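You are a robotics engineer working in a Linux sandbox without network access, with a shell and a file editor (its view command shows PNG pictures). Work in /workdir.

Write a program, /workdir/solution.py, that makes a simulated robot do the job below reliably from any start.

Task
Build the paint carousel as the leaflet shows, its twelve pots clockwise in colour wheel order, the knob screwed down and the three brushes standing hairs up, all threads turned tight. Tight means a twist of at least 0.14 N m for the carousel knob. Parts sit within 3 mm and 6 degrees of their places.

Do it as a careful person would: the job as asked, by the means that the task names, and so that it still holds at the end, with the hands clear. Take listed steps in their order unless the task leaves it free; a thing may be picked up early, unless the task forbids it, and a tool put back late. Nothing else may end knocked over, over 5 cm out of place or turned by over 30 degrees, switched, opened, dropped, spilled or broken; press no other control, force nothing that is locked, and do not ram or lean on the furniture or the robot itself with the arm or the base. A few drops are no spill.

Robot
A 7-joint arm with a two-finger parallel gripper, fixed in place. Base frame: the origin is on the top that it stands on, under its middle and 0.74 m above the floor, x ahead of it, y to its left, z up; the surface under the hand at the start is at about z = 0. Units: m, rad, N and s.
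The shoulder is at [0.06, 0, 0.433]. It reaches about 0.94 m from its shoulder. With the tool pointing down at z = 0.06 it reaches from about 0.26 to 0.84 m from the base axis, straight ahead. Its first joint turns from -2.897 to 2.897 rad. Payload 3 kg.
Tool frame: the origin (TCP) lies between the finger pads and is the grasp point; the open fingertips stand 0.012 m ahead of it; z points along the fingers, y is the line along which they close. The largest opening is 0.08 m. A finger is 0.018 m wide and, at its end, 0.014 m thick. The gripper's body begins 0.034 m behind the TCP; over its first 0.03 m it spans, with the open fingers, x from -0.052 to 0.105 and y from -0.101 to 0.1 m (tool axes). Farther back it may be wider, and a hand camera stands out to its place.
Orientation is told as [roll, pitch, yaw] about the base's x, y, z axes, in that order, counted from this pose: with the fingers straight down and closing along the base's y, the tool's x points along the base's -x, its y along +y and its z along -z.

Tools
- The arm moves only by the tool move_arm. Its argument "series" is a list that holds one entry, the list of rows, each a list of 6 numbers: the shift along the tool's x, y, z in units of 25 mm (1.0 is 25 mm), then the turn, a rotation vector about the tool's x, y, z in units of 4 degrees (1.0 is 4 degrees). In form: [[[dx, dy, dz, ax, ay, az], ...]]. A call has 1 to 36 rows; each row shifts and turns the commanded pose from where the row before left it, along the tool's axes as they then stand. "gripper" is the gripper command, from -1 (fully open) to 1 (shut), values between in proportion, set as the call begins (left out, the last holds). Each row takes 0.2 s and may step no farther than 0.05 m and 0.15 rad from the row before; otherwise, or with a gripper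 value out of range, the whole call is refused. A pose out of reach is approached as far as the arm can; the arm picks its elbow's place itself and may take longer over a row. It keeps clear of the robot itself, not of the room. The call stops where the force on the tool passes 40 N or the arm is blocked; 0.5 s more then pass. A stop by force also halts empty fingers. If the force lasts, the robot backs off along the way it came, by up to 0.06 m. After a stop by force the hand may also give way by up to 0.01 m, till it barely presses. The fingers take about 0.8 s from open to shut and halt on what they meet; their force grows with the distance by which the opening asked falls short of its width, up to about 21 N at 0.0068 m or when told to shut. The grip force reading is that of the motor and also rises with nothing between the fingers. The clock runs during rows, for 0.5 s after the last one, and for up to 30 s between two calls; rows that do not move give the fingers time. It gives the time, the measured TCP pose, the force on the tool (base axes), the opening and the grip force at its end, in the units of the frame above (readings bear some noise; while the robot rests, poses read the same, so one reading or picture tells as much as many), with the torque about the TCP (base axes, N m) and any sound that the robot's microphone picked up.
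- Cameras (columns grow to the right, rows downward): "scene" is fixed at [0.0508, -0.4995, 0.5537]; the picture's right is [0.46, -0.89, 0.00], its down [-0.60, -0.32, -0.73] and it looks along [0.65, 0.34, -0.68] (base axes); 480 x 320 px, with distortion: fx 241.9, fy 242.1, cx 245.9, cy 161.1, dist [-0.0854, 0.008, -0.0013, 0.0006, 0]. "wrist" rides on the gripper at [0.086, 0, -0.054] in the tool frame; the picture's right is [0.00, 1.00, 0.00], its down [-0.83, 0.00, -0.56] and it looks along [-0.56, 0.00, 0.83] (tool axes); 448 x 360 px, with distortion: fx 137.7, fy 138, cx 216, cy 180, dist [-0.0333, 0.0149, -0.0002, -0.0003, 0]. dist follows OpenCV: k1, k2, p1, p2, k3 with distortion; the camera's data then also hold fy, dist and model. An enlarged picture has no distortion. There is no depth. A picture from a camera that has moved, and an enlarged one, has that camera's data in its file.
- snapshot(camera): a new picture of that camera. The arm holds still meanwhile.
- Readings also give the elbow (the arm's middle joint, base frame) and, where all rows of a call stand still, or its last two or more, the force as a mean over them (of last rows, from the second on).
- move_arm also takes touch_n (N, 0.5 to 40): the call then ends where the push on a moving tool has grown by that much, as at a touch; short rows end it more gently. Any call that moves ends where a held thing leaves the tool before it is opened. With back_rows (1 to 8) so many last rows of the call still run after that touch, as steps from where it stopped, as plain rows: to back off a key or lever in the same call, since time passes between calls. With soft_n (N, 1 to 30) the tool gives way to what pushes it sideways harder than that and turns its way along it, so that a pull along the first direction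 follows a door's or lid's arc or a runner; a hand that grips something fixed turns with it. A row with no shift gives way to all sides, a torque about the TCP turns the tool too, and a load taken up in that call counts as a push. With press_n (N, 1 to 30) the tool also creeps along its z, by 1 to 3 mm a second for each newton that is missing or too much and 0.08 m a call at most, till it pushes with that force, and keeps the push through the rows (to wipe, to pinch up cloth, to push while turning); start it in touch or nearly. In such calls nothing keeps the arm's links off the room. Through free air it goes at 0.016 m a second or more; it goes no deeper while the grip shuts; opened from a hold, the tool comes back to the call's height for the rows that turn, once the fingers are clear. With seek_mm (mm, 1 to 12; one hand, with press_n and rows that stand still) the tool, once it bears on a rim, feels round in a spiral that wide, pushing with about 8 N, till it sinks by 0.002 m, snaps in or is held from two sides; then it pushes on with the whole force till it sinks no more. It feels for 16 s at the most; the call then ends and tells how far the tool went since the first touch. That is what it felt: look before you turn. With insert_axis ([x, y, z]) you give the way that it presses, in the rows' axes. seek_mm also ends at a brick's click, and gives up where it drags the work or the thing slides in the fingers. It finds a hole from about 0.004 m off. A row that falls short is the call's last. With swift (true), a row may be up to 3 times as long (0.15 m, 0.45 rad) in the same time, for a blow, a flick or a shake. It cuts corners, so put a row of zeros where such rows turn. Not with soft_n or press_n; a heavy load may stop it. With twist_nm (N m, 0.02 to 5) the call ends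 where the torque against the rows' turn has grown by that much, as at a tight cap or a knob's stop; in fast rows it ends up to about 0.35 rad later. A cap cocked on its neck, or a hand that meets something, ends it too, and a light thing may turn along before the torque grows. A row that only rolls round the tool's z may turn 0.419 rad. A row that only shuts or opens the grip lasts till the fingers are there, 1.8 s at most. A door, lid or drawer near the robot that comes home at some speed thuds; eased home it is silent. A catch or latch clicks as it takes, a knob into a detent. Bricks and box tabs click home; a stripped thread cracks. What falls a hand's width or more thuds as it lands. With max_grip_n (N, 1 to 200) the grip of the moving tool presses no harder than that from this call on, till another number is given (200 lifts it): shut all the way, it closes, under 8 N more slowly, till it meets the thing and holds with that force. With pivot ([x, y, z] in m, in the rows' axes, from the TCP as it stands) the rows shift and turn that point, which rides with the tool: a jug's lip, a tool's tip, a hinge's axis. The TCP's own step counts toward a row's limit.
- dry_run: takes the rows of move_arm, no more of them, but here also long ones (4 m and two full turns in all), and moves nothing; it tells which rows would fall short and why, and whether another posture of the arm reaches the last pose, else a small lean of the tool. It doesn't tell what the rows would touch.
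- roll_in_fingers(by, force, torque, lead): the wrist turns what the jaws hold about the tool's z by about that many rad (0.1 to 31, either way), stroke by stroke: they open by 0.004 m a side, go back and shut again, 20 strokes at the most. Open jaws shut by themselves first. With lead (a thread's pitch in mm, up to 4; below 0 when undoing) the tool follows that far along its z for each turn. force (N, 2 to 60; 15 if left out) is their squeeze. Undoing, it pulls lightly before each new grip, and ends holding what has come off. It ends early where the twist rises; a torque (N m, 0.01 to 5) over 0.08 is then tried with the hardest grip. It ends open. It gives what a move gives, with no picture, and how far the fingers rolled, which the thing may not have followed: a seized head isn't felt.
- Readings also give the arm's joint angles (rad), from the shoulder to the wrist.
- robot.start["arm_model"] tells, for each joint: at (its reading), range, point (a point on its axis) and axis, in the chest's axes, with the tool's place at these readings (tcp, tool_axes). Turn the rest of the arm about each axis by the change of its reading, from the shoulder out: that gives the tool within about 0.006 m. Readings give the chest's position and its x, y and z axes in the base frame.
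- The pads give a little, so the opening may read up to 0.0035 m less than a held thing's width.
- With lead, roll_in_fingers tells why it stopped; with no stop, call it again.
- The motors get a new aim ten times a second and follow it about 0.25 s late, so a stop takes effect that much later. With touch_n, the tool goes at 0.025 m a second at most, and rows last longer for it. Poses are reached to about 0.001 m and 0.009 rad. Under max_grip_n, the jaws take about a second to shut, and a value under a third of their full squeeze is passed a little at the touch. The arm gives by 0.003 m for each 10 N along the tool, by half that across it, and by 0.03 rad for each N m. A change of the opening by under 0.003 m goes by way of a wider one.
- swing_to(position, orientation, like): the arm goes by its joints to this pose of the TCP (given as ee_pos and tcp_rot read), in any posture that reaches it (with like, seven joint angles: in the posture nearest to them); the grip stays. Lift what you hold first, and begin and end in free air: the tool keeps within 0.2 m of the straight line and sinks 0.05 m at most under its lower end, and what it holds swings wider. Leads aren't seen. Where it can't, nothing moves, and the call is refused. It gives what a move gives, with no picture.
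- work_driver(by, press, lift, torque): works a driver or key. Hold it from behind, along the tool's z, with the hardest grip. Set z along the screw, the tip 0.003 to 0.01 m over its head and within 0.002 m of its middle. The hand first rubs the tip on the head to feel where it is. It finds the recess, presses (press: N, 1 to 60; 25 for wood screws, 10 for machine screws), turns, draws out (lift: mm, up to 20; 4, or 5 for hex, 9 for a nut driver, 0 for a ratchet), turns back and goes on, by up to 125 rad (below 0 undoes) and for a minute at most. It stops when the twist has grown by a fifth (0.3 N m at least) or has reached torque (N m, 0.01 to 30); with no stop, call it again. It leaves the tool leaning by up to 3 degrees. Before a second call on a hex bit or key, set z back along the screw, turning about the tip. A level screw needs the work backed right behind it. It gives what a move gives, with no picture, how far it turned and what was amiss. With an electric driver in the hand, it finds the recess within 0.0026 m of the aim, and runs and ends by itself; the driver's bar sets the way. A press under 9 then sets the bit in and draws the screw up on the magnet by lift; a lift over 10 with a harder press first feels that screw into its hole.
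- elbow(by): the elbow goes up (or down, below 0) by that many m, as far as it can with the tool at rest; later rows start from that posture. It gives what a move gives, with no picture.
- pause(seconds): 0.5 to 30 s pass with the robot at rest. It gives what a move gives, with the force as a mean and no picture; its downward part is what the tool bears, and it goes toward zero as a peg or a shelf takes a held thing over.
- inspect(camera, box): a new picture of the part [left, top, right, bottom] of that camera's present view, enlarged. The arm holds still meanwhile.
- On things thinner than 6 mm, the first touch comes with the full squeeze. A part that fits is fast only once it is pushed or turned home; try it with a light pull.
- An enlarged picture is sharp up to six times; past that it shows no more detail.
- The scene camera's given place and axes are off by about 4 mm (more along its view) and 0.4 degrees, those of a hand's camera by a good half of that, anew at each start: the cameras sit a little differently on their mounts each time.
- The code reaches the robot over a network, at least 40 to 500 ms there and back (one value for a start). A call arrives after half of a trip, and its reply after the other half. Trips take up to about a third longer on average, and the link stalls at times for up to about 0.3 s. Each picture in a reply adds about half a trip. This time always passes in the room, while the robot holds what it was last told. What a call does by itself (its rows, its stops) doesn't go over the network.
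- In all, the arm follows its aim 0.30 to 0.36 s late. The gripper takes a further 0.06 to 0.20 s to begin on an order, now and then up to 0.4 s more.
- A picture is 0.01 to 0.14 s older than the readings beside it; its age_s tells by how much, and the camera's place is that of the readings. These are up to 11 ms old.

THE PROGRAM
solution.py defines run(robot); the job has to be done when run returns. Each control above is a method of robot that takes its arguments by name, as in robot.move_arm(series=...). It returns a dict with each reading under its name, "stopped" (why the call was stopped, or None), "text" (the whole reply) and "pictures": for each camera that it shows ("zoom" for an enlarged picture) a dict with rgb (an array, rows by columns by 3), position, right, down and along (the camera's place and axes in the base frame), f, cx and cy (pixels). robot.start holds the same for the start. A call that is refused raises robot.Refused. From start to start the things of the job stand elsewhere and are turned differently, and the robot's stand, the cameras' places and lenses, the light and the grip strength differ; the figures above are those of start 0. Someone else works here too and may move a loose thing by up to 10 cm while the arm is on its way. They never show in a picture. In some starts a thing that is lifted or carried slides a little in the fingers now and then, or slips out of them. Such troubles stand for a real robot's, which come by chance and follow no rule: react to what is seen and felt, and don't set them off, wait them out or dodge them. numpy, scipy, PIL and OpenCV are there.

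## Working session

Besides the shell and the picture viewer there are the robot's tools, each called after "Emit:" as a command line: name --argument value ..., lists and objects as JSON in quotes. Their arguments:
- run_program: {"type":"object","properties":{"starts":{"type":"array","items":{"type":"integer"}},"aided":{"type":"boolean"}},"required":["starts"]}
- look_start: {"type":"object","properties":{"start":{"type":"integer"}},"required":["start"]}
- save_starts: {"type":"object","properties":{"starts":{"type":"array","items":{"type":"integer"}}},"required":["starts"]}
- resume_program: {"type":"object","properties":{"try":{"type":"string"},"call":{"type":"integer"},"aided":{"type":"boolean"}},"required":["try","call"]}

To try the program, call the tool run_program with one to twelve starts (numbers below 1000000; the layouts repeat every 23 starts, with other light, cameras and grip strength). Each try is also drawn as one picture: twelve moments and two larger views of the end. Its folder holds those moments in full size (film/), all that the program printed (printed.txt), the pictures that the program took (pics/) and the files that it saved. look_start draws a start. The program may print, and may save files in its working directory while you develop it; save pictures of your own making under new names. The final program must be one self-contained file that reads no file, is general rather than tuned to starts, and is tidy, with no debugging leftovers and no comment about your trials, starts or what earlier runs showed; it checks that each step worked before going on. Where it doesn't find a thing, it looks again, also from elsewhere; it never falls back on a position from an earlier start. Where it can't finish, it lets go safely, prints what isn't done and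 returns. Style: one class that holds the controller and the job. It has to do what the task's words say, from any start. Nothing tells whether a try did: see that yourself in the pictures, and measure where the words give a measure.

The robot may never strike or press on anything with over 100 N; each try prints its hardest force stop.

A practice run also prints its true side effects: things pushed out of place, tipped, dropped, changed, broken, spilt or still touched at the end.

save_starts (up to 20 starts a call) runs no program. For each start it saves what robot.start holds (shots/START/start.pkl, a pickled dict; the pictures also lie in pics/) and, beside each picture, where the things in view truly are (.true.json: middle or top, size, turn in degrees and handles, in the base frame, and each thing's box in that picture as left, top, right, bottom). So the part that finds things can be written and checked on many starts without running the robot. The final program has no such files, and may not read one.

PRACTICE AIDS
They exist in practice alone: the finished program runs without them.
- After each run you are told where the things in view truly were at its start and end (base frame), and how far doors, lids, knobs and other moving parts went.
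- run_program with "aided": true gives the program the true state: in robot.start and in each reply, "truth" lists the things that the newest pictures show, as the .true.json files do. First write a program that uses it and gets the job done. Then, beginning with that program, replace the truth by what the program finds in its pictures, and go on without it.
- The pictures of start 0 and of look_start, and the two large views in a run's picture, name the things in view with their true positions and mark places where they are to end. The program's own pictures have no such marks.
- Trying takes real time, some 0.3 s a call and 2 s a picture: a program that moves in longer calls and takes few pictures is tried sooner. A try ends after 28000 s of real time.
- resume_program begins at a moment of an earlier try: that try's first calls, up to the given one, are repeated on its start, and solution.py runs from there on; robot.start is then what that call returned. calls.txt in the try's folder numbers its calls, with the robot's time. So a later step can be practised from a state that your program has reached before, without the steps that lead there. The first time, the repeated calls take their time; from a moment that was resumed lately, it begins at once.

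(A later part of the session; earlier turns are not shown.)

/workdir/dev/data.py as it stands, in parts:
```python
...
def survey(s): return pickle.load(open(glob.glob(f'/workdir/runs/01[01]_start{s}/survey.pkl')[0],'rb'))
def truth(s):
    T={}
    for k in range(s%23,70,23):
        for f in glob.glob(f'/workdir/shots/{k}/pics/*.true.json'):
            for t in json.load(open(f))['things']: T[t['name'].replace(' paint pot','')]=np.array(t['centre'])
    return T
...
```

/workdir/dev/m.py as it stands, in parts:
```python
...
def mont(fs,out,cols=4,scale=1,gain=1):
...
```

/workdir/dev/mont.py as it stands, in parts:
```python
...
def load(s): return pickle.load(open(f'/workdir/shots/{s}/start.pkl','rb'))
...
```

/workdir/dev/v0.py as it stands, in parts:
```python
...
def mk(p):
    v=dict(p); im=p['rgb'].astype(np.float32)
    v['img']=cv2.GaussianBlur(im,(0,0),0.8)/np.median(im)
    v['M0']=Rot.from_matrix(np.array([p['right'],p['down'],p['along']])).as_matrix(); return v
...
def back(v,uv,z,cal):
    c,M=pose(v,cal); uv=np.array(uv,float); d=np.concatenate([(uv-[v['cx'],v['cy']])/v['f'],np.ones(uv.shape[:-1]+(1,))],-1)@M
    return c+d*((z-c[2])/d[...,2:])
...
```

```bash
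cd /workdir && ls . dev runs | head -120 && cat dev/lib0.py dev/v0.py dev/m.py dev/data.py
```

```text
.:
dev
pics
runs
shots
solution.py
start0
view

dev:
cal10.npy
data.py
lib0.py
m.py
mont.py
t1.py
t2.py
t3.py
t4.py
t5.py
t6.py
t7.py
t8.py
tab.py
v0.py

runs:
002_start1
004_start10
005_start10
006_start10
007_start9
008_start10
009_start10
010_start0
010_start1
010_start10
010_start11
010_start2
010_start3
010_start4
010_start5
010_start6
010_start7
010_start8
010_start9
011_start12
011_start13
011_start14
011_start15
011_start16
011_start17
011_start18
011_start19
011_start20
011_start21
011_start22
import numpy as np, pickle, time
from scipy.spatial.transform import Rotation as Rot
R0=np.diag([-1.,1,-1])
def down(yaw,pitch=0): return Rot.from_euler('z',yaw).as_matrix()@Rot.from_euler('y',pitch).as_matrix()@R0
CAM=np.array([0.086,0,-0.054])
class B:
    def __init__(s,robot):
        s.r=robot; s.take(robot.start); s.cp=s.p.copy(); s.cR=s.R.copy(); s.log=[]
    def take(s,o):
        s.o=o
        if 'ee_pos' in o:
            s.p=np.array(o['ee_pos']); s.R=Rot.from_euler('xyz',o['tcp_rot']).as_matrix()@R0
        if o.get('pictures') and 'wrist' in o['pictures']: s.w=o['pictures']['wrist']
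        return o
    def rows(s,p0,Ra,p1,Rb,step=0.04,ang=0.14,n=None):
        rv=Rot.from_matrix(Ra.T@Rb).as_rotvec()
        n=n or int(max(1,np.ceil(np.linalg.norm(p1-p0)/step),np.ceil(np.linalg.norm(rv)/ang)))
        out=[];R=Ra
        for i in range(n):
            out.append(list(R.T@(p1-p0)/n/0.025)+list(np.degrees(rv/n)/4)); R=R@Rot.from_rotvec(rv/n).as_matrix()
        return [[float(x) for x in r] for r in out]
    def go(s,p,R=None,step=0.04,ang=0.14,still=0,**kw):
        p=np.array(p,float); R=s.cR if R is None else R
        rows=s.rows(s.cp,s.cR,p,R,step,ang)+[[0.]*6]*still
        t=time.time()
        for i in range(0,len(rows),36):
            o=s.take(s.r.move_arm(series=[rows[i:i+36]],**kw))
            if o['stopped']: break
        s.cp,s.cR=p,R
        print('go',np.round(p,4),'err mm',np.round((s.p-p)*1e3,1),'rot',np.round(Rot.from_matrix(s.R@R.T).as_rotvec(),3),'F',o['ft_force'],'T',o['ft_torque'],'w',o['gripper_width'],o['finger_force'],'stop',o['stopped'],'t',o['t'],round(time.time()-t,1))
        if o['stopped'] or np.linalg.norm(s.p-p)>0.006: s.cp,s.cR=s.p.copy(),s.R.copy()
        return o
    def swing(s,p,R,like=None):
        t=time.time()
        kw={} if like is None else dict(like=like)
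        o=s.take(s.r.swing_to(position=[float(x) for x in p],orientation=[float(x) for x in Rot.from_matrix(R@R0).as_euler('xyz')],**kw))
        s.cp,s.cR=np.array(p,float),R
        print('swing',np.round(p,4),'err mm',np.round((s.p-p)*1e3,1),'rot',np.round(Rot.from_matrix(s.R@R.T).as_rotvec(),3),o['joint angles'],o['stopped'],o['t'],round(time.time()-t,1))
        return o
    def proj(s,P):
        import cv2
        w=s.w; M=np.array([w['right'],w['down'],w['along']])
        # camera pose from the tool pose
        c=s.p+s.R@CAM; M=np.array([[0,1,0],[-.8267,0,-.5625],[-.5625,0,.8267]])@s.R.T
        q=M@(np.array(P)-c)
        K=np.array([[w['f'],0,w['cx']],[0,w['fy'],w['cy']],[0,0,1]])
        return cv2.projectPoints(q[None,None],np.zeros(3),np.zeros(3),K,np.array(w['dist'],float))[0][0,0]
    def zoom(s,P,half=38):
        u,v=s.proj(P); hv=half*360/448
        u=np.clip(u,half,448-half); v=np.clip(v,hv,360-hv)
        t=time.time()
        o=s.r.inspect(camera='wrist',box=[int(round(u-half)),int(round(v-hv)),int(round(u+half)),int(round(v+hv))])
        s.log.append(o)
        return o
    def truth(s,o=None): return {t['name']:t for t in (o or s.o).get('truth',[])}
def G(w): return 1-w/0.04
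import numpy as np, cv2, pickle
from scipy.spatial.transform import Rotation as Rot
from scipy.optimize import least_squares
CAL=np.zeros(6)
def mk(p):
    v=dict(p); im=p['rgb'].astype(np.float32)
    v['img']=cv2.GaussianBlur(im,(0,0),0.8)/np.median(im)
    v['M0']=Rot.from_matrix(np.array([p['right'],p['down'],p['along']])).as_matrix(); return v
def pose(v,cal): return v['position']+v['M0'].T@cal[:3], Rot.from_rotvec(cal[3:]).as_matrix()@v['M0']
def proj(v,P,cal):
    c,M=pose(v,cal); q=(P-c)@M.T
    return q[...,:2]/q[...,2:]*v['f']+[v['cx'],v['cy']]
def back(v,uv,z,cal):
    c,M=pose(v,cal); uv=np.array(uv,float); d=np.concatenate([(uv-[v['cx'],v['cy']])/v['f'],np.ones(uv.shape[:-1]+(1,))],-1)@M
    return c+d*((z-c[2])/d[...,2:])
def ring(x,y,z,r,a):
    return np.c_[x+r*np.cos(a),y+r*np.sin(a),z+0*a], np.c_[-np.sin(a),np.cos(a),0*a]
def arc(v,x,y,z,r,part='all',n=60):
    c=v['position']; az=np.arctan2(c[1]-y,c[0]-x); h=np.arccos(min(1,r/np.hypot(c[0]-x,c[1]-y)))
    a={'all':np.linspace(0,2*np.pi,n,endpoint=False),'near':az+np.linspace(-h,h,n//2)*.9,'far':az+np.linspace(h,2*np.pi-h,n//2)}[part]
    return ring(x,y,z,r,a)
def sides(v,x,y,z0,z1,r,n=12):
    c=v['position']; az=np.arctan2(c[1]-y,c[0]-x); h=np.arccos(min(1,r/np.hypot(c[0]-x,c[1]-y)))
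    z=np.linspace(z0,z1,n)
    P=np.vstack([np.c_[0*z+x+r*np.cos(az+s*h),0*z+y+r*np.sin(az+s*h),z] for s in(-1,1)])
    return P,np.tile([0,0,1.],(2*n,1))
def cat(*a): return np.vstack([p for p,t in a]),np.vstack([t for p,t in a])
def edges(v,P,T,cal,k):
    uv=proj(v,P,cal); t=proj(v,P+1e-4*T,cal)-uv; t/=np.linalg.norm(t,axis=1)[:,None]+1e-12; n=np.c_[t[:,1],-t[:,0]]
    s=np.arange(-k-1,k+1.01,0.5)
    g=0
    for o in(-1,0,1):
        q=(uv[:,None]+o*t[:,None]+s[None,:,None]*n[:,None]).astype(np.float32)
        g=g+cv2.remap(v['img'],q[...,0],q[...,1],cv2.INTER_LINEAR,borderMode=cv2.BORDER_REPLICATE)/3
    g=np.linalg.norm(g[:,2:]-g[:,:-2],axis=2); s=s[1:-1]
    i=1+np.argmax((g*np.exp(-.5*(s/k)**2))[:,1:-1],1); r=np.arange(len(P))
    a,b,c=g[r,i-1],g[r,i],g[r,i+1]
    d=s[i]+0.5*np.clip(0.5*(a-c)/np.minimum(a-2*b+c,-1e-9),-1,1)
    H,W=v['img'].shape[:2]
    ok=(uv[:,0]>3)&(uv[:,0]<W-4)&(uv[:,1]>3)&(uv[:,1]<H-4)&(b>=a)&(b>=c)
    return uv+d[:,None]*n,n,ok*np.minimum(b/0.08,1)
def fit(views,model,x0,ks=(16,10,6,3,2),cal=None,prior=None):
    x=np.array(x0,float)
    getcal=(lambda x:x[-6:]) if cal is None else (lambda x:cal)
    for k in ks:
        E=[edges(v,*model(v,x),getcal(x),k) for v in views]
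        def res(x):
            r=[((proj(v,model(v,x)[0],getcal(x))-e)*n).sum(1)*w for v,(e,n,w) in zip(views,E)]
            if prior is not None: r.append(prior(x))
            return np.concatenate(r)
        s=least_squares(res,x,loss='cauchy',f_scale=max(0.5,k/5),x_scale=1e-3); x=s.x
    return x,s.fun
def draw(v,P,cal,sc=1):
    im=cv2.resize(np.clip(v['rgb']*1.4,0,255).astype('uint8'),None,fx=sc,fy=sc,interpolation=cv2.INTER_CUBIC)
    for u in proj(v,P,cal): cv2.circle(im,tuple(int(round(((a+.5)*sc-.5)*8)) for a in u),6,(255,0,255),-1,cv2.LINE_AA,3)
    return im
import sys,glob,numpy as np
from PIL import Image,ImageDraw
def mont(fs,out,cols=4,scale=1,gain=1):
    ims=[Image.open(f).convert('RGB') if isinstance(f,str) else Image.fromarray(f) for f in fs]
    w=int(max(i.width for i in ims)*scale);h=int(max(i.height for i in ims)*scale)
    M=Image.new('RGB',(w*min(cols,len(ims)),h*((len(ims)+cols-1)//cols)))
    for k,i in enumerate(ims):
        i=i.resize((int(i.width*scale),int(i.height*scale)),Image.LANCZOS)
        if gain!=1: i=Image.fromarray(np.clip(np.array(i)*float(gain),0,255).astype('uint8'))
        ImageDraw.Draw(i).text((3,3),fs[k].split('/')[-1] if isinstance(fs[k],str) else str(k),fill=(255,255,0))
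        M.paste(i,(k%cols*w,k//cols*h))
    M.save(out)
if __name__=='__main__':
    cols=int(sys.argv[1]); scale=float(sys.argv[2])
    mont(sys.argv[3:],'/workdir/view/m.png',cols,scale)
import pickle,glob,json,numpy as np
def survey(s): return pickle.load(open(glob.glob(f'/workdir/runs/01[01]_start{s}/survey.pkl')[0],'rb'))
def truth(s):
    T={}
    for k in range(s%23,70,23):
        for f in glob.glob(f'/workdir/shots/{k}/pics/*.true.json'):
            for t in json.load(open(f))['things']: T[t['name'].replace(' paint pot','')]=np.array(t['centre'])
    return T
POTS='red coral orange amber yellow lime green teal blue indigo violet magenta'.split()
```

View /workdir/start0/pics/000_scene.png

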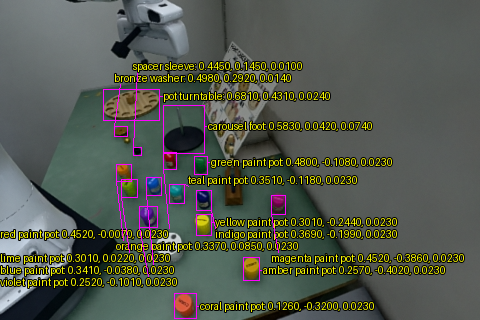

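```bash
cd /workdir && cat solution.py | tail -40; cat dev/t6.py; cat dev/t8.py | head -50; cat > dev/s1.py <<'E'
import sys; sys.path.insert(0,'dev')
from data import *; from m import mont
s=int(sys.argv[1])
S=survey(s)
ims=[]
for az,ps in S:
    ims+= [p['rgb'] for p in ps]
print(len(ims),[round(a,2) for a,_ in S]); print({k:(v if k!='rgb' else v.shape) for k,v in S[0][1][0].items()})
mont([p['rgb'] for k in range(3) for az,ps in S for p in ps[k:k+1]],'view/m.png',len(S),0.75,1.3)
E
python dev/s1.py 0
```

```text
        # camera pose from the tool pose
        c=s.p+s.R@CAM; M=np.array([[0,1,0],[-.8267,0,-.5625],[-.5625,0,.8267]])@s.R.T
        q=M@(np.array(P)-c)
        K=np.array([[w['f'],0,w['cx']],[0,w['fy'],w['cy']],[0,0,1]])
        return cv2.projectPoints(q[None,None],np.zeros(3),np.zeros(3),K,np.array(w['dist'],float))[0][0,0]
    def zoom(s,P,half=38):
        u,v=s.proj(P); hv=half*360/448
        u=np.clip(u,half,448-half); v=np.clip(v,hv,360-hv)
        t=time.time()
        o=s.r.inspect(camera='wrist',box=[int(round(u-half)),int(round(v-hv)),int(round(u+half)),int(round(v+hv))])
        s.log.append(o)
        return o
    def truth(s,o=None): return {t['name']:t for t in (o or s.o).get('truth',[])}
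def G(w): return 1-w/0.04
def run(robot):
    import io,contextlib
    with contextlib.redirect_stdout(io.StringIO()): main(robot)
def main(robot):
    b=B(robot); S=np.array([0.06,0,0])
    def pose(az): return S+[0.35*np.cos(az),0.35*np.sin(az),0.5],down(az)
    def green(rgb):
        a=rgb.astype(float)+3; return (a[...,1]>1.13*a[...,0])&(a[...,1]>1.03*a[...,2])
    az0=np.arctan2(b.p[1],b.p[0]-0.06)
    b.go([b.p[0],b.p[1],0.42])
    pics=[]
    cur=az0
    for sgn in (-1,1):
        az=az0 if sgn<0 else az0+np.radians(30)
        while abs(az)<np.radians(125):
            while abs(az-cur)>0.6:
                cur+=0.52*np.sign(az-cur); b.go(*pose(cur))
            b.go(*pose(az),still=1); cur=az
            ps=[robot.snapshot(camera='wrist')['pictures']['wrist']]
            ps+=[robot.inspect(camera='wrist',box=box)['pictures']['zoom'] for box in ([122,0,310,151],[142,108,290,227])]
            pics.append((az,ps))
            g=green(ps[0]['rgb'])[60:215]
            side=g[:,250:] if sgn>0 else g[:,:182]
            if side.mean()<0.04: break
            az+=sgn*np.radians(30)
    pickle.dump(pics,open('survey.pkl','wb'))
from v0 import *
from m import mont
import sys
def warp(p,z,x0,y0,W,H,res):
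    X,Y=np.meshgrid(x0+res*np.arange(W),y0+res*np.arange(H)); P=np.dstack([X,Y,0*X+z])
    q=(P-p['position'])@np.array([p['right'],p['down'],p['along']]).T
    a=q[...,:2]/np.maximum(q[...,2:],1e-3)
    if 'dist' in p:
        r2=(a**2).sum(-1,keepdims=True); a=a*(1+p['dist'][0]*r2+p['dist'][1]*r2**2)
    uv=(a*p['f']+[p['cx'],p['cy']]).astype(np.float32); h,w=p['rgb'].shape[:2]
    ok=(q[...,2]>0.01)&(uv[...,0]>0)&(uv[...,0]<w-1)&(uv[...,1]>0)&(uv[...,1]<h-1)
    return cv2.remap(p['rgb'],uv[...,0],uv[...,1],cv2.INTER_LINEAR),ok,uv
if __name__=='__main__':
  ims=[]
  for s in (6,11,4,9):
    S=pickle.load(open(f'../runs/010_start{s}/survey.pkl','rb'))
    res=0.002;W=650;H=900 
    out=np.zeros((H,W,3),'uint8');best=np.full((H,W),1e9)
    for az,ps in S:
        for k,p in enumerate(ps):
            im,ok,uv=warp(p,0,-0.3,-0.8,W,H,res)
            if k==0: ok&=uv[...,1]<280
            c=abs(uv[...,0]-224)+(1000 if k==0 else 0); m=ok&(c<best); out[m]=im[m]; best[m]=c[m]
    for x in np.arange(-0.3,1,0.1):
        for y in np.arange(-0.8,1,0.1): cv2.circle(out,(int(round((x+.3)/res)),int(round((y+.8)/res))),1 if abs(x)+abs(y)>1e-6 else 4,(255,0,0),-1)
    ims.append(out[::-1].copy())
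  mont(ims,'../view/m.png',4,0.75,1.2)
  S=pickle.load(open(f'../runs/010_start6/survey.pkl','rb'))
  mont([p['rgb'] for az,ps in S for p in ps],'../view/m1.png',3)
from data import *
import cv2
np.set_printoptions(precision=2,suppress=True,linewidth=170)
C={n:[] for n in POTS+['bronze washer','pot turntable','spacer sleeve','carousel foot']}
cams=set()
for s in range(23):
    S=survey(s);T=truth(s)
    st=pickle.load(open(f'../shots/{s}/start.pkl','rb')); w=st['pictures']['wrist']; cams.add((tuple(np.round(w['position']-st['ee_pos'],2)),tuple(np.round(w['along'],1)),w['f']))
    tabs=[]
    for az,ps in S:
        for p in ps[1:]:
            a=p['rgb'].astype(float)+1; g=(a[...,1]>1.08*a[...,0])&(a[...,1]>1.0*a[...,2])
            if g.mean()<0.15: continue
            tab=np.median(a[g],0); tabs.append(tab)
            M=np.array([p['right'],p['down'],p['along']])
            for n in C:
                if n not in T: continue
                z={'bronze washer':0.017,'pot turntable':0.013,'spacer sleeve':0.02,'carousel foot':0.015}.get(n,0.046); r={'bronze washer':0.015,'pot turntable':0.06,'spacer sleeve':0.006,'carousel foot':0.04}.get(n,0.009)
                t=np.linspace(0,6.28,20); P=np.c_[T[n][0]+r*np.cos(t),T[n][1]+r*np.sin(t),0*t+z]; q=(P-p['position'])@M.T; uv=(q[:,:2]/q[:,2:]*p['f']+[p['cx'],p['cy']]).round().astype(int)
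                if q[:,2].min()>0 and uv.min()>3 and uv[:,0].max()<444 and uv[:,1].max()<330: C[n].append(np.r_[np.median(a[uv[:,1],uv[:,0]],0)/tab*[85,112,90],s])
    tabs=np.array(tabs); print(s,np.median(tabs,0),'G',tabs[:,1].min(),tabs[:,1].max(),'r/g',(tabs[:,0]/tabs[:,1]).min().round(2),(tabs[:,0]/tabs[:,1]).max().round(2),'b/g',(tabs[:,2]/tabs[:,1]).min().round(2),(tabs[:,2]/tabs[:,1]).max().round(2))
print(cams)
for n,c in C.items():
    c=np.array(c); h=cv2.cvtColor(c[None,:,:3].astype('float32'),cv2.COLOR_RGB2HSV)[0]; h[:,0]=(h[:,0]+15)%360-15
    print(n,len(c),np.median(c[:,:3],0),'H',np.percentile(h[:,0],[0,3,50,97,100]),'S',np.percentile(h[:,1],[0,3,50]),'V',np.percentile(h[:,2],[3,50,97]))
15 [np.float64(-0.02), np.float64(-0.54), np.float64(-1.07), np.float64(0.5), np.float64(1.03)]
{'position': array([ 0.3231, -0.0059,  0.5552]), 'right': array([ 1.440e-02,  9.999e-01, -7.000e-04]), 'down': array([ 0.8243, -0.0115,  0.5661]), 'along': array([ 0.566 , -0.0087, -0.8243]), 'f': 137.7, 'cx': 216.0, 'cy': 180.0, 'fy': 138.0, 'dist': array([-0.0333,  0.0149, -0.0002, -0.0003,  0.    ]), 'model': 'radial', 'age_s': 0.016, 'rgb': (360, 448, 3)}
```

View /workdir/view/m.png

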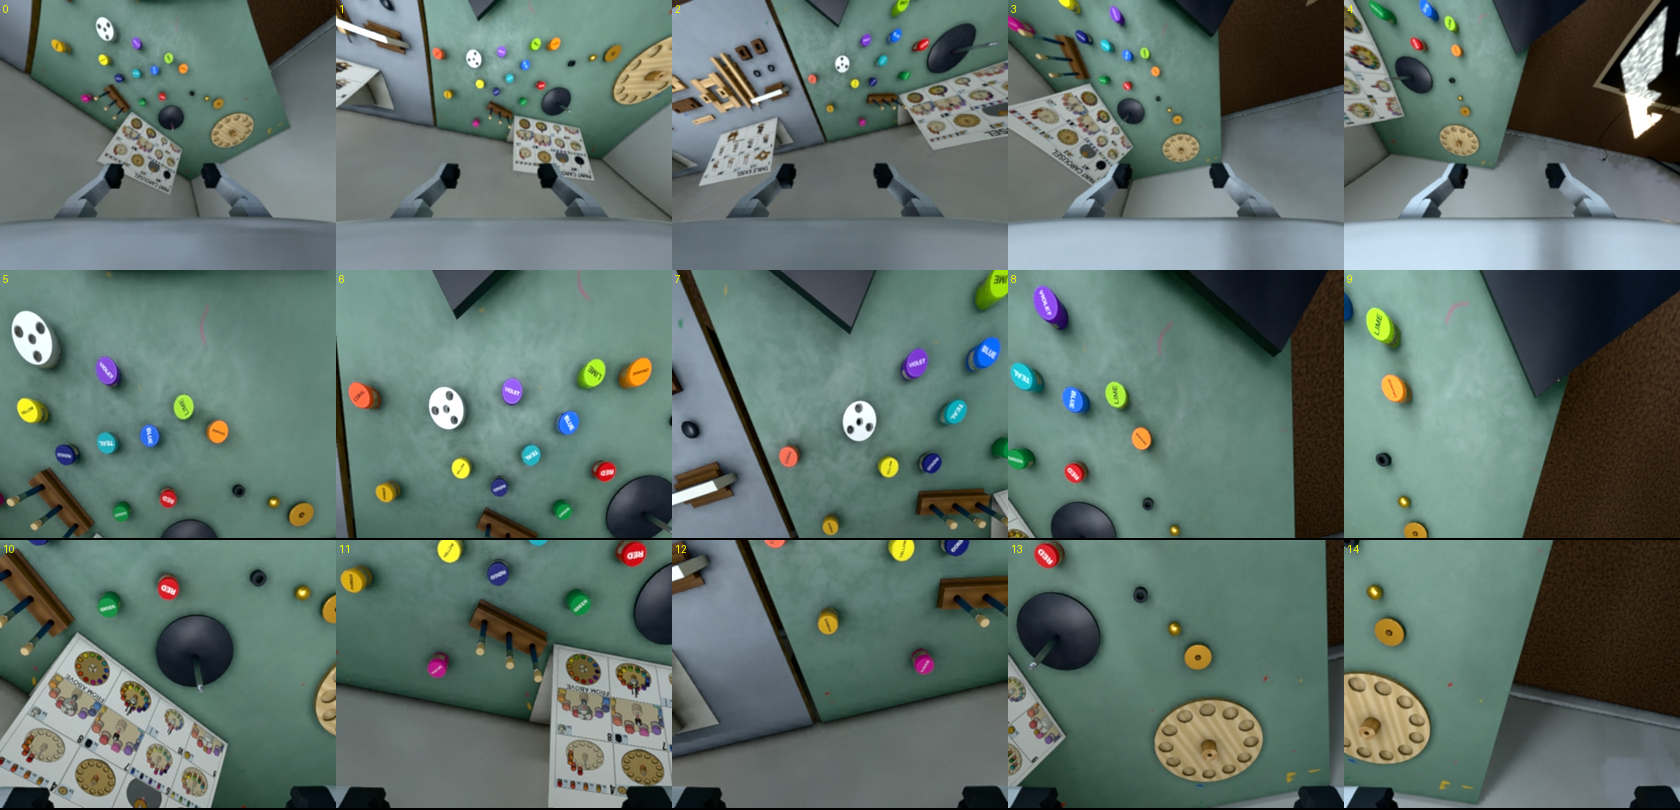

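```bash
cd /workdir && ls runs/008_start10 runs/009_start10 && cat runs/008_start10/calls.txt | cut -c1-150 | tail -12; cat runs/008_start10/printed.txt | cut -c1-260 | tail -30; python -c "
import sys; sys.path.insert(0,'dev')
from data import *
import numpy as np
print(truth(10)); print(np.load('dev/cal10.npy'))
import json
print(json.load(open(glob.glob('shots/10/pics/*scene.true.json')[0])))
" | cut -c1-3000; python dev/s1.py 10 >/dev/null
```

```text
runs/008_start10:
calls.txt
film
film.png
log.pkl
pics
printed.txt
solution.py

runs/009_start10:
calls.txt
film
film.png
log.pkl
pics
printed.txt
solution.py
37 41.6 s inspect
38 42.9 s move_arm
39 43.1 s inspect
40 46.5 s move_arm
41 46.6 s inspect
42 48.5 s move_arm
43 50.5 s move_arm
44 50.6 s inspect
45 52.9 s move_arm
46 54.3 s move_arm
47 54.5 s inspect
48 54.7 s snapshot
elbow: [0.2535, 0.1654, 0.642]
joints allow a turn about the tool's z of: [2.094, -5.061]
chest position: [0.0002, -0.0, 0.433]
chest axes: [[1.0, 0.0, 0.0], [0.0, 1.0, 0.0], [0.0, 0.0, 1.0]]
go [0.383  0.4885 0.2   ] err mm [-0.4 -0.8  0.7] rot [0. 0. 0.] F [-1.5, 0.4, -0.3] T [-0.05, -0.01, -0.02] w 0.0793 0.1 stop None t 33.6 0.9
{'name': 'bronze washer', 'centre': [0.383, 0.489, 0.025], 'size': [0.052, 0.052, 0.005], 'yaw': -83.0, 'tilt': 0, 'foot_top_z': [0.022, 0.027]}
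go [0.2997 0.783  0.15  ] err mm [  3.6 -17.1   3.7] rot [ 0.    -0.002 -0.052] F [-0.3, 0.1, 0.0] T [-0.01, -0.01, -0.03] w 0.0793 0.0 stop None t 36.7 1.6
go [0.2997 0.783  0.06  ] err mm [  3.1 -17.1  88.7] rot [ 0.003 -0.001 -0.052] F [-0.1, 0.2, -0.6] T [0.01, -0.01, 0.01] w 0.0793 0.1 stop None t 37.9 1.6
go [0.2997 0.783  0.04  ] err mm [  2.1 -18.1 100. ] rot [-0.001  0.     0.009] F [0.0, -0.4, -0.6] T [-0.01, -0.01, 0.01] w 0.0793 0.0 stop None t 39.3 1.4
go [0.3018 0.7649 0.14  ] err mm [ 0.1  0.1 -0.3] rot [ 0.001 -0.003 -0.002] F [0.5, -0.1, 0.0] T [0.03, -0.03, 0.02] w 0.0 30.5 stop None t 41.5 1.5
go [0.2997 0.783  0.2   ] err mm [  1.3 -16.4 -49.7] rot [ 0.    -0.    -0.002] F [0.1, -0.3, 0.2] T [0.01, 0.01, 0.01] w 0.0 30.8 stop None t 42.9 0.8
go [0.383  0.4885 0.2   ] err mm [-1.1 -1.1  1.1] rot [ 0.002 -0.004 -0.003] F [0.6, -0.4, 0.1] T [0.02, -0.06, 0.01] w 0.0 30.6 stop None t 46.5 1.8
go [0.383  0.4885 0.18  ] err mm [-1.4 -0.3  0.6] rot [ 0.002 -0.004 -0.003] F [0.1, 0.1, 0.1] T [0.0, 0.01, 0.05] w 0.0 30.7 stop None t 48.5 1.1
go [0.383  0.4885 0.118 ] err mm [-1.5 -0.1 41.2] rot [ 0.002 -0.004 -0.003] F [0.6, 1.4, 1.6] T [0.07, -0.06, -0.03] w 0.0 30.1 stop stopped in row 7: the force on the tool changed by as much as was asked; the commanded pose now lies on the row's line, as far
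go [0.3815 0.4884 0.1592] err mm [-0.1 -0.1 -0.1] rot [0. 0. 0.] F [-0.8, 0.6, -0.3] T [-0.05, -0.02, 0.0] w 0.0802 0.0 stop None t 52.9 1.5
t: 52.9
ee_pos: [0.3814, 0.4883, 0.1591]
tcp_rot: [0.001, -0.005, 0.297]
ft_force: [-0.8, 0.6, -0.3]
mean force: [0.06, -0.15, -0.08]
ft_torque: [-0.05, -0.02, 0.0]
gripper_width: 0.0802
finger_force: 0.0
joint angles: [0.766, 0.562, 0.213, 2.073, -0.232, 0.524, 0.852]
elbow: [0.2165, 0.179, 0.6566]
joints allow a turn about the tool's z of: [2.094, -5.061]
chest position: [0.0002, -0.0, 0.433]
chest axes: [[1.0, 0.0, 0.0], [0.0, 1.0, 0.0], [0.0, 0.0, 1.0]]
go [0.383  0.4885 0.25  ] err mm [ 0.3 -0.6 -0.1] rot [0. 0. 0.] F [-0.1, 0.4, 0.1] T [0.03, -0.04, 0.01] w 0.0802 0.0 stop None t 54.3 0.8
{'name': 'pot turntable', 'centre': [0.3, 0.784, 0.024], 'size': [0.252, 0.252, 0.048], 'yaw': 20.0, 'tilt': 0, 'foot_top_z': [0.0, 0.048]}
{'carousel foot': array([0.383, 0.489, 0.074]), 'bronze washer': array([0.237, 0.478, 0.014]), 'pot turntable': array([0.3  , 0.784, 0.024]), 'red': array([0.21 , 0.104, 0.023]), 'coral': array([ 0.321, -0.018,  0.023]), 'orange': array([0.149, 0.442, 0.023]), 'amber': array([0.62 , 0.105, 0.023]), 'yellow': array([ 0.534, -0.052,  0.023]), 'lime': array([0.341, 0.074, 0.023]), 'green': array([0.354, 0.283, 0.023]), 'teal': array([0.404, 0.014, 0.023]), 'blue': array([0.542, 0.123, 0.023]), 'indigo': array([ 0.446, -0.048,  0.023]), 'violet': array([0.108, 0.382, 0.023]), 'magenta': array([0.428, 0.246, 0.023]), 'spacer sleeve': array([0.066, 0.502, 0.01 ])}
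[ 1.62195197e-03  2.96252906e-04 -6.69999509e-03  5.75480647e-03
 -3.40614565e-03 -1.17580957e-05]
{'time_s': 0.0, 'things': [{'name': 'carousel foot', 'centre': [0.383, 0.489, 0.074], 'size': [0.149, 0.149, 0.147], 'yaw': -12.0, 'tilt': 0, 'foot_top_z': [0.0, 0.147], 'box': [197, 124, 242, 168]}, {'name': 'bronze washer', 'centre': [0.237, 0.478, 0.014], 'size': [0.052, 0.052, 0.005], 'yaw': -71.0, 'tilt': 0, 'foot_top_z': [0.012, 0.017], 'box': [214, 181, 230, 197]}, {'name': 'pot turntable', 'centre': [0.3, 0.784, 0.024], 'size': [0.252, 0.252, 0.048], 'yaw': 20.0, 'tilt': 0, 'foot_top_z': [0.0, 0.048], 'box': [92, 134, 168, 209]}, {'name': 'red paint pot', 'centre': [0.21, 0.104, 0.023], 'size': [0.034, 0.034, 0.046], 'yaw': -41.0, 'tilt': 0, 'foot_top_z': [0.0, 0.046], 'box': [332, 190, 346, 202]}, {'name': 'coral paint pot', 'centre': [0.321, -0.018, 0.023], 'size': [0.034, 0.034, 0.046], 'yaw': -153.0, 'tilt': 0, 'foot_top_z': [0.0, 0.046], 'box': [367, 155, 381, 169]}, {'name': 'orange paint pot', 'centre': [0.149, 0.442, 0.023], 'size': [0.034, 0.034, 0.046], 'yaw': -104.0, 'tilt': 0, 'foot_top_z': [0.0, 0.046], 'box': [228, 210, 238, 222]}, {'name': 'amber paint pot', 'centre': [0.62, 0.105, 0.023], 'size': [0.034, 0.034, 0.046], 'yaw': -163.0, 'tilt': 0, 'foot_top_z': [0.0, 0.046], 'box': [324, 71, 336, 86]}, {'name': 'yellow paint pot', 'centre': [0.534, -0.052, 0.023], 'size': [0.034, 0.034, 0.046], 'yaw': 116.0, 'tilt': 0, 'foot_top_z': [0.0, 0.046], 'box': [371, 95, 384, 109]}, {'name': 'lime paint pot', 'centre': [0.341, 0.074, 0.023], 'size': [0.034, 0.034, 0.046], 'yaw': 94.0, 'tilt': 0, 'foot_top_z': [0.0, 0.046], 'box': [339, 150, 352, 163]}, {'name': 'green paint pot', 'centre': [0.354, 0.283, 0.023], 'size': [0.034, 0.034, 0.046], 'yaw': -97.0, 'tilt':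 0, 'foot_top_z': [0.0, 0.046], 'box': [276, 146, 288, 159]}, {'name': 'teal paint pot', 'centre': [0.404, 0.014, 0.023], 'size': [0.034, 0.034, 0.046], 'yaw': 177.0, 'tilt': 0, 'foot_top_z': [0.0, 0.046], 'box': [355, 131, 369, 145]}, {'name': 'blue paint pot', 'centre': [0.542, 0.123, 0.023], 'size': [0.034, 0.034, 0.046], 'yaw': -114.0, 'tilt': 0, 'foot_top_z': [0.0, 0.046], 'box': [321, 92, 333, 107]}, {'name': 'indigo paint pot', 'centre': [0.446, -0.048, 0.023], 'size': [0.034, 0.034, 0.046], 'yaw': -98.0, 'tilt': 0, 'foot_top_z': [0.0, 0.046], 'box': [372, 119, 386, 133]}, {'name': 'violet paint pot', 'centre': [0.108, 0.382, 0.023], 'size': [0.034, 0.034, 0.046], 'yaw': -138.0, 'tilt': 0, 'foot_top_z': [0.0, 0.046], 'box': [247, 223, 258, 235]}, {'name': 'magenta paint pot', 'centre': [0.428, 0.246, 0.023], 'size': [0.034, 0.034, 0.046], 'yaw': 82.0, 'tilt': 0, 'foot_top_z': [0.0, 0.046], 'box': [286, 124, 298, 138]}, {'name': 'spacer sleeve', 'centre': [0.066, 0.502, 0.01], 'size': [0.024, 0.024, 0.02], 'yaw': -168.0, 'tilt': 0, 'foot_top_z': [0.0, 0.02], 'box': [209, 240, 218, 247]}]}
```

View /workdir/view/m.png

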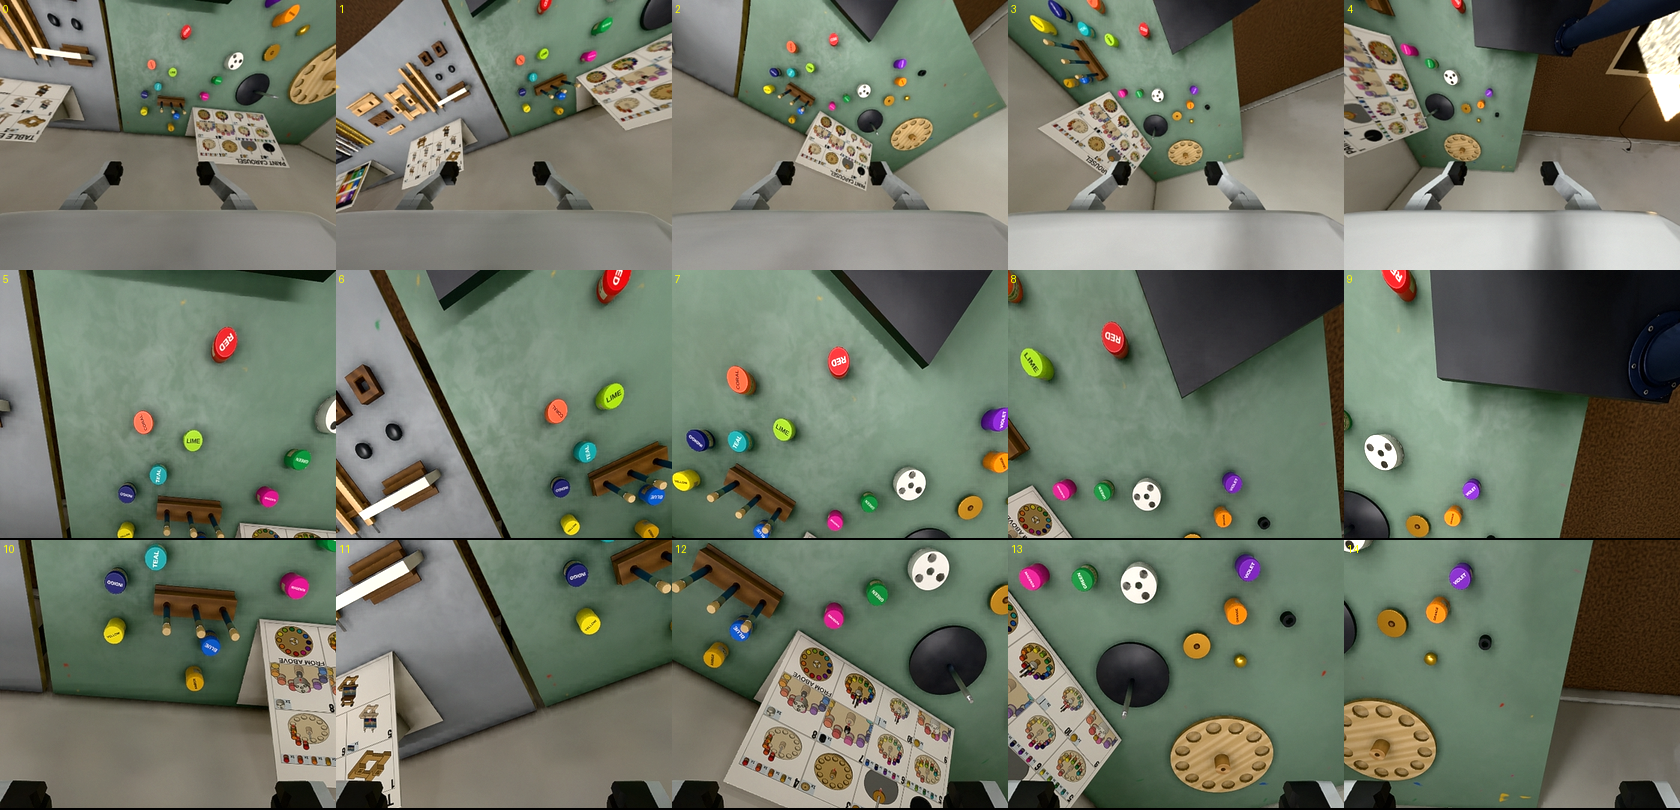

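```bash
cd /workdir && cat dev/t7.py | head -30; cat runs/009_start10/solution.py | sed -n 55,90p; cat runs/008_start10/solution.py | sed -n 55,120p; cat > dev/s2.py <<'E'
import sys; sys.path.insert(0,'dev')
from data import *; from v0 import *
cal=np.array([1.9,1.1,-6.2,3.4,-3.1,0.9])*1e-3
S=survey(10)
def bk(i,k,u,v,z): return back(mk(S[i][1][k]),[u/0.75,v/0.75],z,cal).round(4)
print('block',bk(3,2,1139-1008,583-540,.04),bk(2,2,929-672,570-540,.04))
print('knob',bk(3,2,1241-1008,661-540,.015))
for u,v in((166,631),(201,634),(235,636)): print('brush',bk(0,2,u,v-540,.15))
E
python dev/s2.py
```

```text
from v0 import *
from m import mont
np.set_printoptions(precision=3,suppress=True,linewidth=150)
def ray(p,uv):
    K=np.array([[p['f'],0,p['cx']],[0,p.get('fy',p['f']),p['cy']],[0,0,1]])
    a=cv2.undistortPoints(np.array([[uv]],float),K,np.array(p.get('dist',np.zeros(5)),float))[0,0]
    d=np.array([*a,1])@np.array([p['right'],p['down'],p['along']]); return p['position'],d/np.linalg.norm(d)
def tri(*obs):
    A=np.zeros((3,3));b=np.zeros(3)
    for p,uv in obs:
        c,d=ray(p,uv); Q=np.eye(3)-np.outer(d,d); A+=Q; b+=Q@c
    return np.linalg.solve(A,b)
def onz(p,uv,z): c,d=ray(p,uv); return c+d*(z-c[2])/d[2]
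if __name__=='__main__':
    V=[p for az,ps in pickle.load(open('../runs/010_start6/survey.pkl','rb')) for p in ps]
    A=tri((V[2],(128,85)),(V[5],(301,86))); B=onz(V[2],(319,259),0.0); print('A',A,'B',B,np.linalg.norm(A-B))
    A2=tri((V[5],(284,308)),(V[0],(134,198)),(V[3],(237,210)),(V[6],(-2,126))); B2=tri((V[0],(231,253)),(V[3],(346,232))); print('top',A2,B2,np.linalg.norm(A2-B2),np.linalg.norm((A2-A)[:2]))
    print('strut',onz(V[5],(255,201),0),np.linalg.norm(onz(V[5],(255,201),0)-A))
    for z in (0.1,0.08): print(z,onz(V[4],(149,40),z),onz(V[4],(151,53),z),onz(V[7],(349,118),z),onz(V[7],(355,112),z))
    sc=pickle.load(open('../shots/10/start.pkl','rb'))['pictures']['scene']
    print('plate',onz(sc,(309,214),0.1),onz(sc,(427,213),0.1),onz(sc,(309,318),0.1))
    sc=pickle.load(open('../shots/1/start.pkl','rb'))['pictures']['scene']
    print('plate',[onz(sc,u,0.1) for u in((317,174),(343,305),(464,275),(352,283))])
    sc=pickle.load(open('../shots/22/start.pkl','rb'))['pictures']['scene']
    print('plate',[onz(sc,u,0.1) for u in((243,167),(310,240),(386,178),(312,228))])
    sc=pickle.load(open('../shots/6/start.pkl','rb'))['pictures']['scene']
    print('plate',[onz(sc,u,0.1) for u in((163,178),(268,181),(170,122),(180,112))])
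    def truth(s,o=None): return {t['name']:t for t in (o or s.o).get('truth',[])}
def G(w): return 1-w/0.04
def run(robot):
    b=B(robot)
    P=np.array([0.2768,0.3287,0.04])
    def look(yaw,dist,z,pitch=0,off=0):
        d=np.array([np.cos(yaw),np.sin(yaw),0]); R=down(yaw,pitch)
        c=P-d*dist+off*np.array([-d[1],d[0],0]); c[2]=z
        b.go(c-R@CAM,R,still=1); m=b.o
        o=b.zoom(P,max(38,0.045*138/np.linalg.norm(c-P))); o['p']=b.p; o['R']=b.R; o['q']=m['joint angles']; o['arg']=(yaw,dist,z,pitch,off)
    b.go([0.27,0.3,0.3],down(1.0))
    for yaw in (-0.8,0.0,1.0,2.0,3.0,4.0):
        look(yaw,0.0,0.24); look(yaw,0.14,0.23); look(yaw,0.1,0.36,0,0.08); look(yaw,0.02,0.25,0.4)
    b.go([0.27,0.3,0.2],down(2.5)); b.go([0.25,0.3,0.2],down(1.0))
    look(1.0,0.09,0.12); look(1.0,0.05,0.15)
    b.go([0.3,0.3,0.25],down(0.8))
    # survey trial
    b.go([0.3,0.3,0.45],down(0.8,0.3)); o=robot.snapshot(camera='wrist')
    for box in ([104,10,328,190],[60,60,380,160],[0,0,224,180]):
        o=robot.inspect(camera='wrist',box=box); print(o['text'],o['pictures']['zoom']['rgb'].shape)
    pickle.dump(b.log,open('log.pkl','wb'))
    def truth(s,o=None): return {t['name']:t for t in (o or s.o).get('truth',[])}
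def G(w): return 1-w/0.04
def run(robot):
    b=B(robot)
    W=np.array([0.2365,0.4777,0.0145]); POST=np.array([0.383,0.4885,0.147]); TT=np.array([0.2997,0.783,0.048])
    def snap(P,half=38,n=''):
        o=b.zoom(P,half); o['name']=n; o['p']=b.p; o['R']=b.R; o['cp']=b.cp; o['cR']=b.cR
    def at(P,z): return np.array([P[0],P[1],z])
    R=down(0.3)
    b.go(at(W,0.25),R); b.go(at(W,0.1),R,still=2)
    for k in range(8):
        b.go(b.cp+[0.002*(-1)**k,0.001,0],b.cR if k<4 else down(0.3+0.03*(k-3)),still=2); snap(W,38,'jit')
    b.go(at(W,0.05),R); b.go(at(W,0.0185),step=0.01,touch_n=5)
    b.go(b.cp,gripper=1,still=3); snap(b.p,60,'held')
    b.go(at(W,0.17)); snap(b.p,60,'held')
    b.go(at(POST,0.165),still=2); snap(b.p,60,'over'); 
    b.go(at(POST,0.118),step=0.005,touch_n=4); snap(b.p,60,'on')
    o=b.go(b.cp,gripper=-1,still=3); print(o['text'])
    b.go(at(POST,0.2)); snap(at(POST,0.03),60,'after')
    print(b.truth(robot.snapshot(camera='wrist')).get('bronze washer'))
    R=down(1.27)
    b.go(at(TT,0.15),R); b.go(at(TT,0.06),R); b.go(at(TT,0.04),step=0.01,touch_n=5)
    b.go(b.cp,gripper=1,still=3); snap(b.p,100,'held')
    b.go(at(TT,0.2),still=3); snap(b.p,100,'held')
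    b.go(at(POST,0.2),down(0.3),still=3); snap(b.p,100,'over')
    b.go(at(POST,0.18),step=0.005,touch_n=4)
    b.go(at(POST,0.118),step=0.005,touch_n=6); snap(b.p,60,'on')
    o=b.go(b.cp,gripper=-1,still=3); print(o['text'])
    b.go(at(POST,0.25)); snap(at(POST,0.03),100,'after')
    print(b.truth(robot.snapshot(camera='wrist')).get('pot turntable'))
    pickle.dump(b.log,open('log.pkl','wb'))
block [0.2743 0.3255 0.04  ] [0.2771 0.3255 0.04  ]
knob [0.1694 0.5436 0.015 ]
brush [0.4779 0.0364 0.15  ]
brush [0.478  0.0856 0.15  ]
brush [0.4767 0.1336 0.15  ]
```

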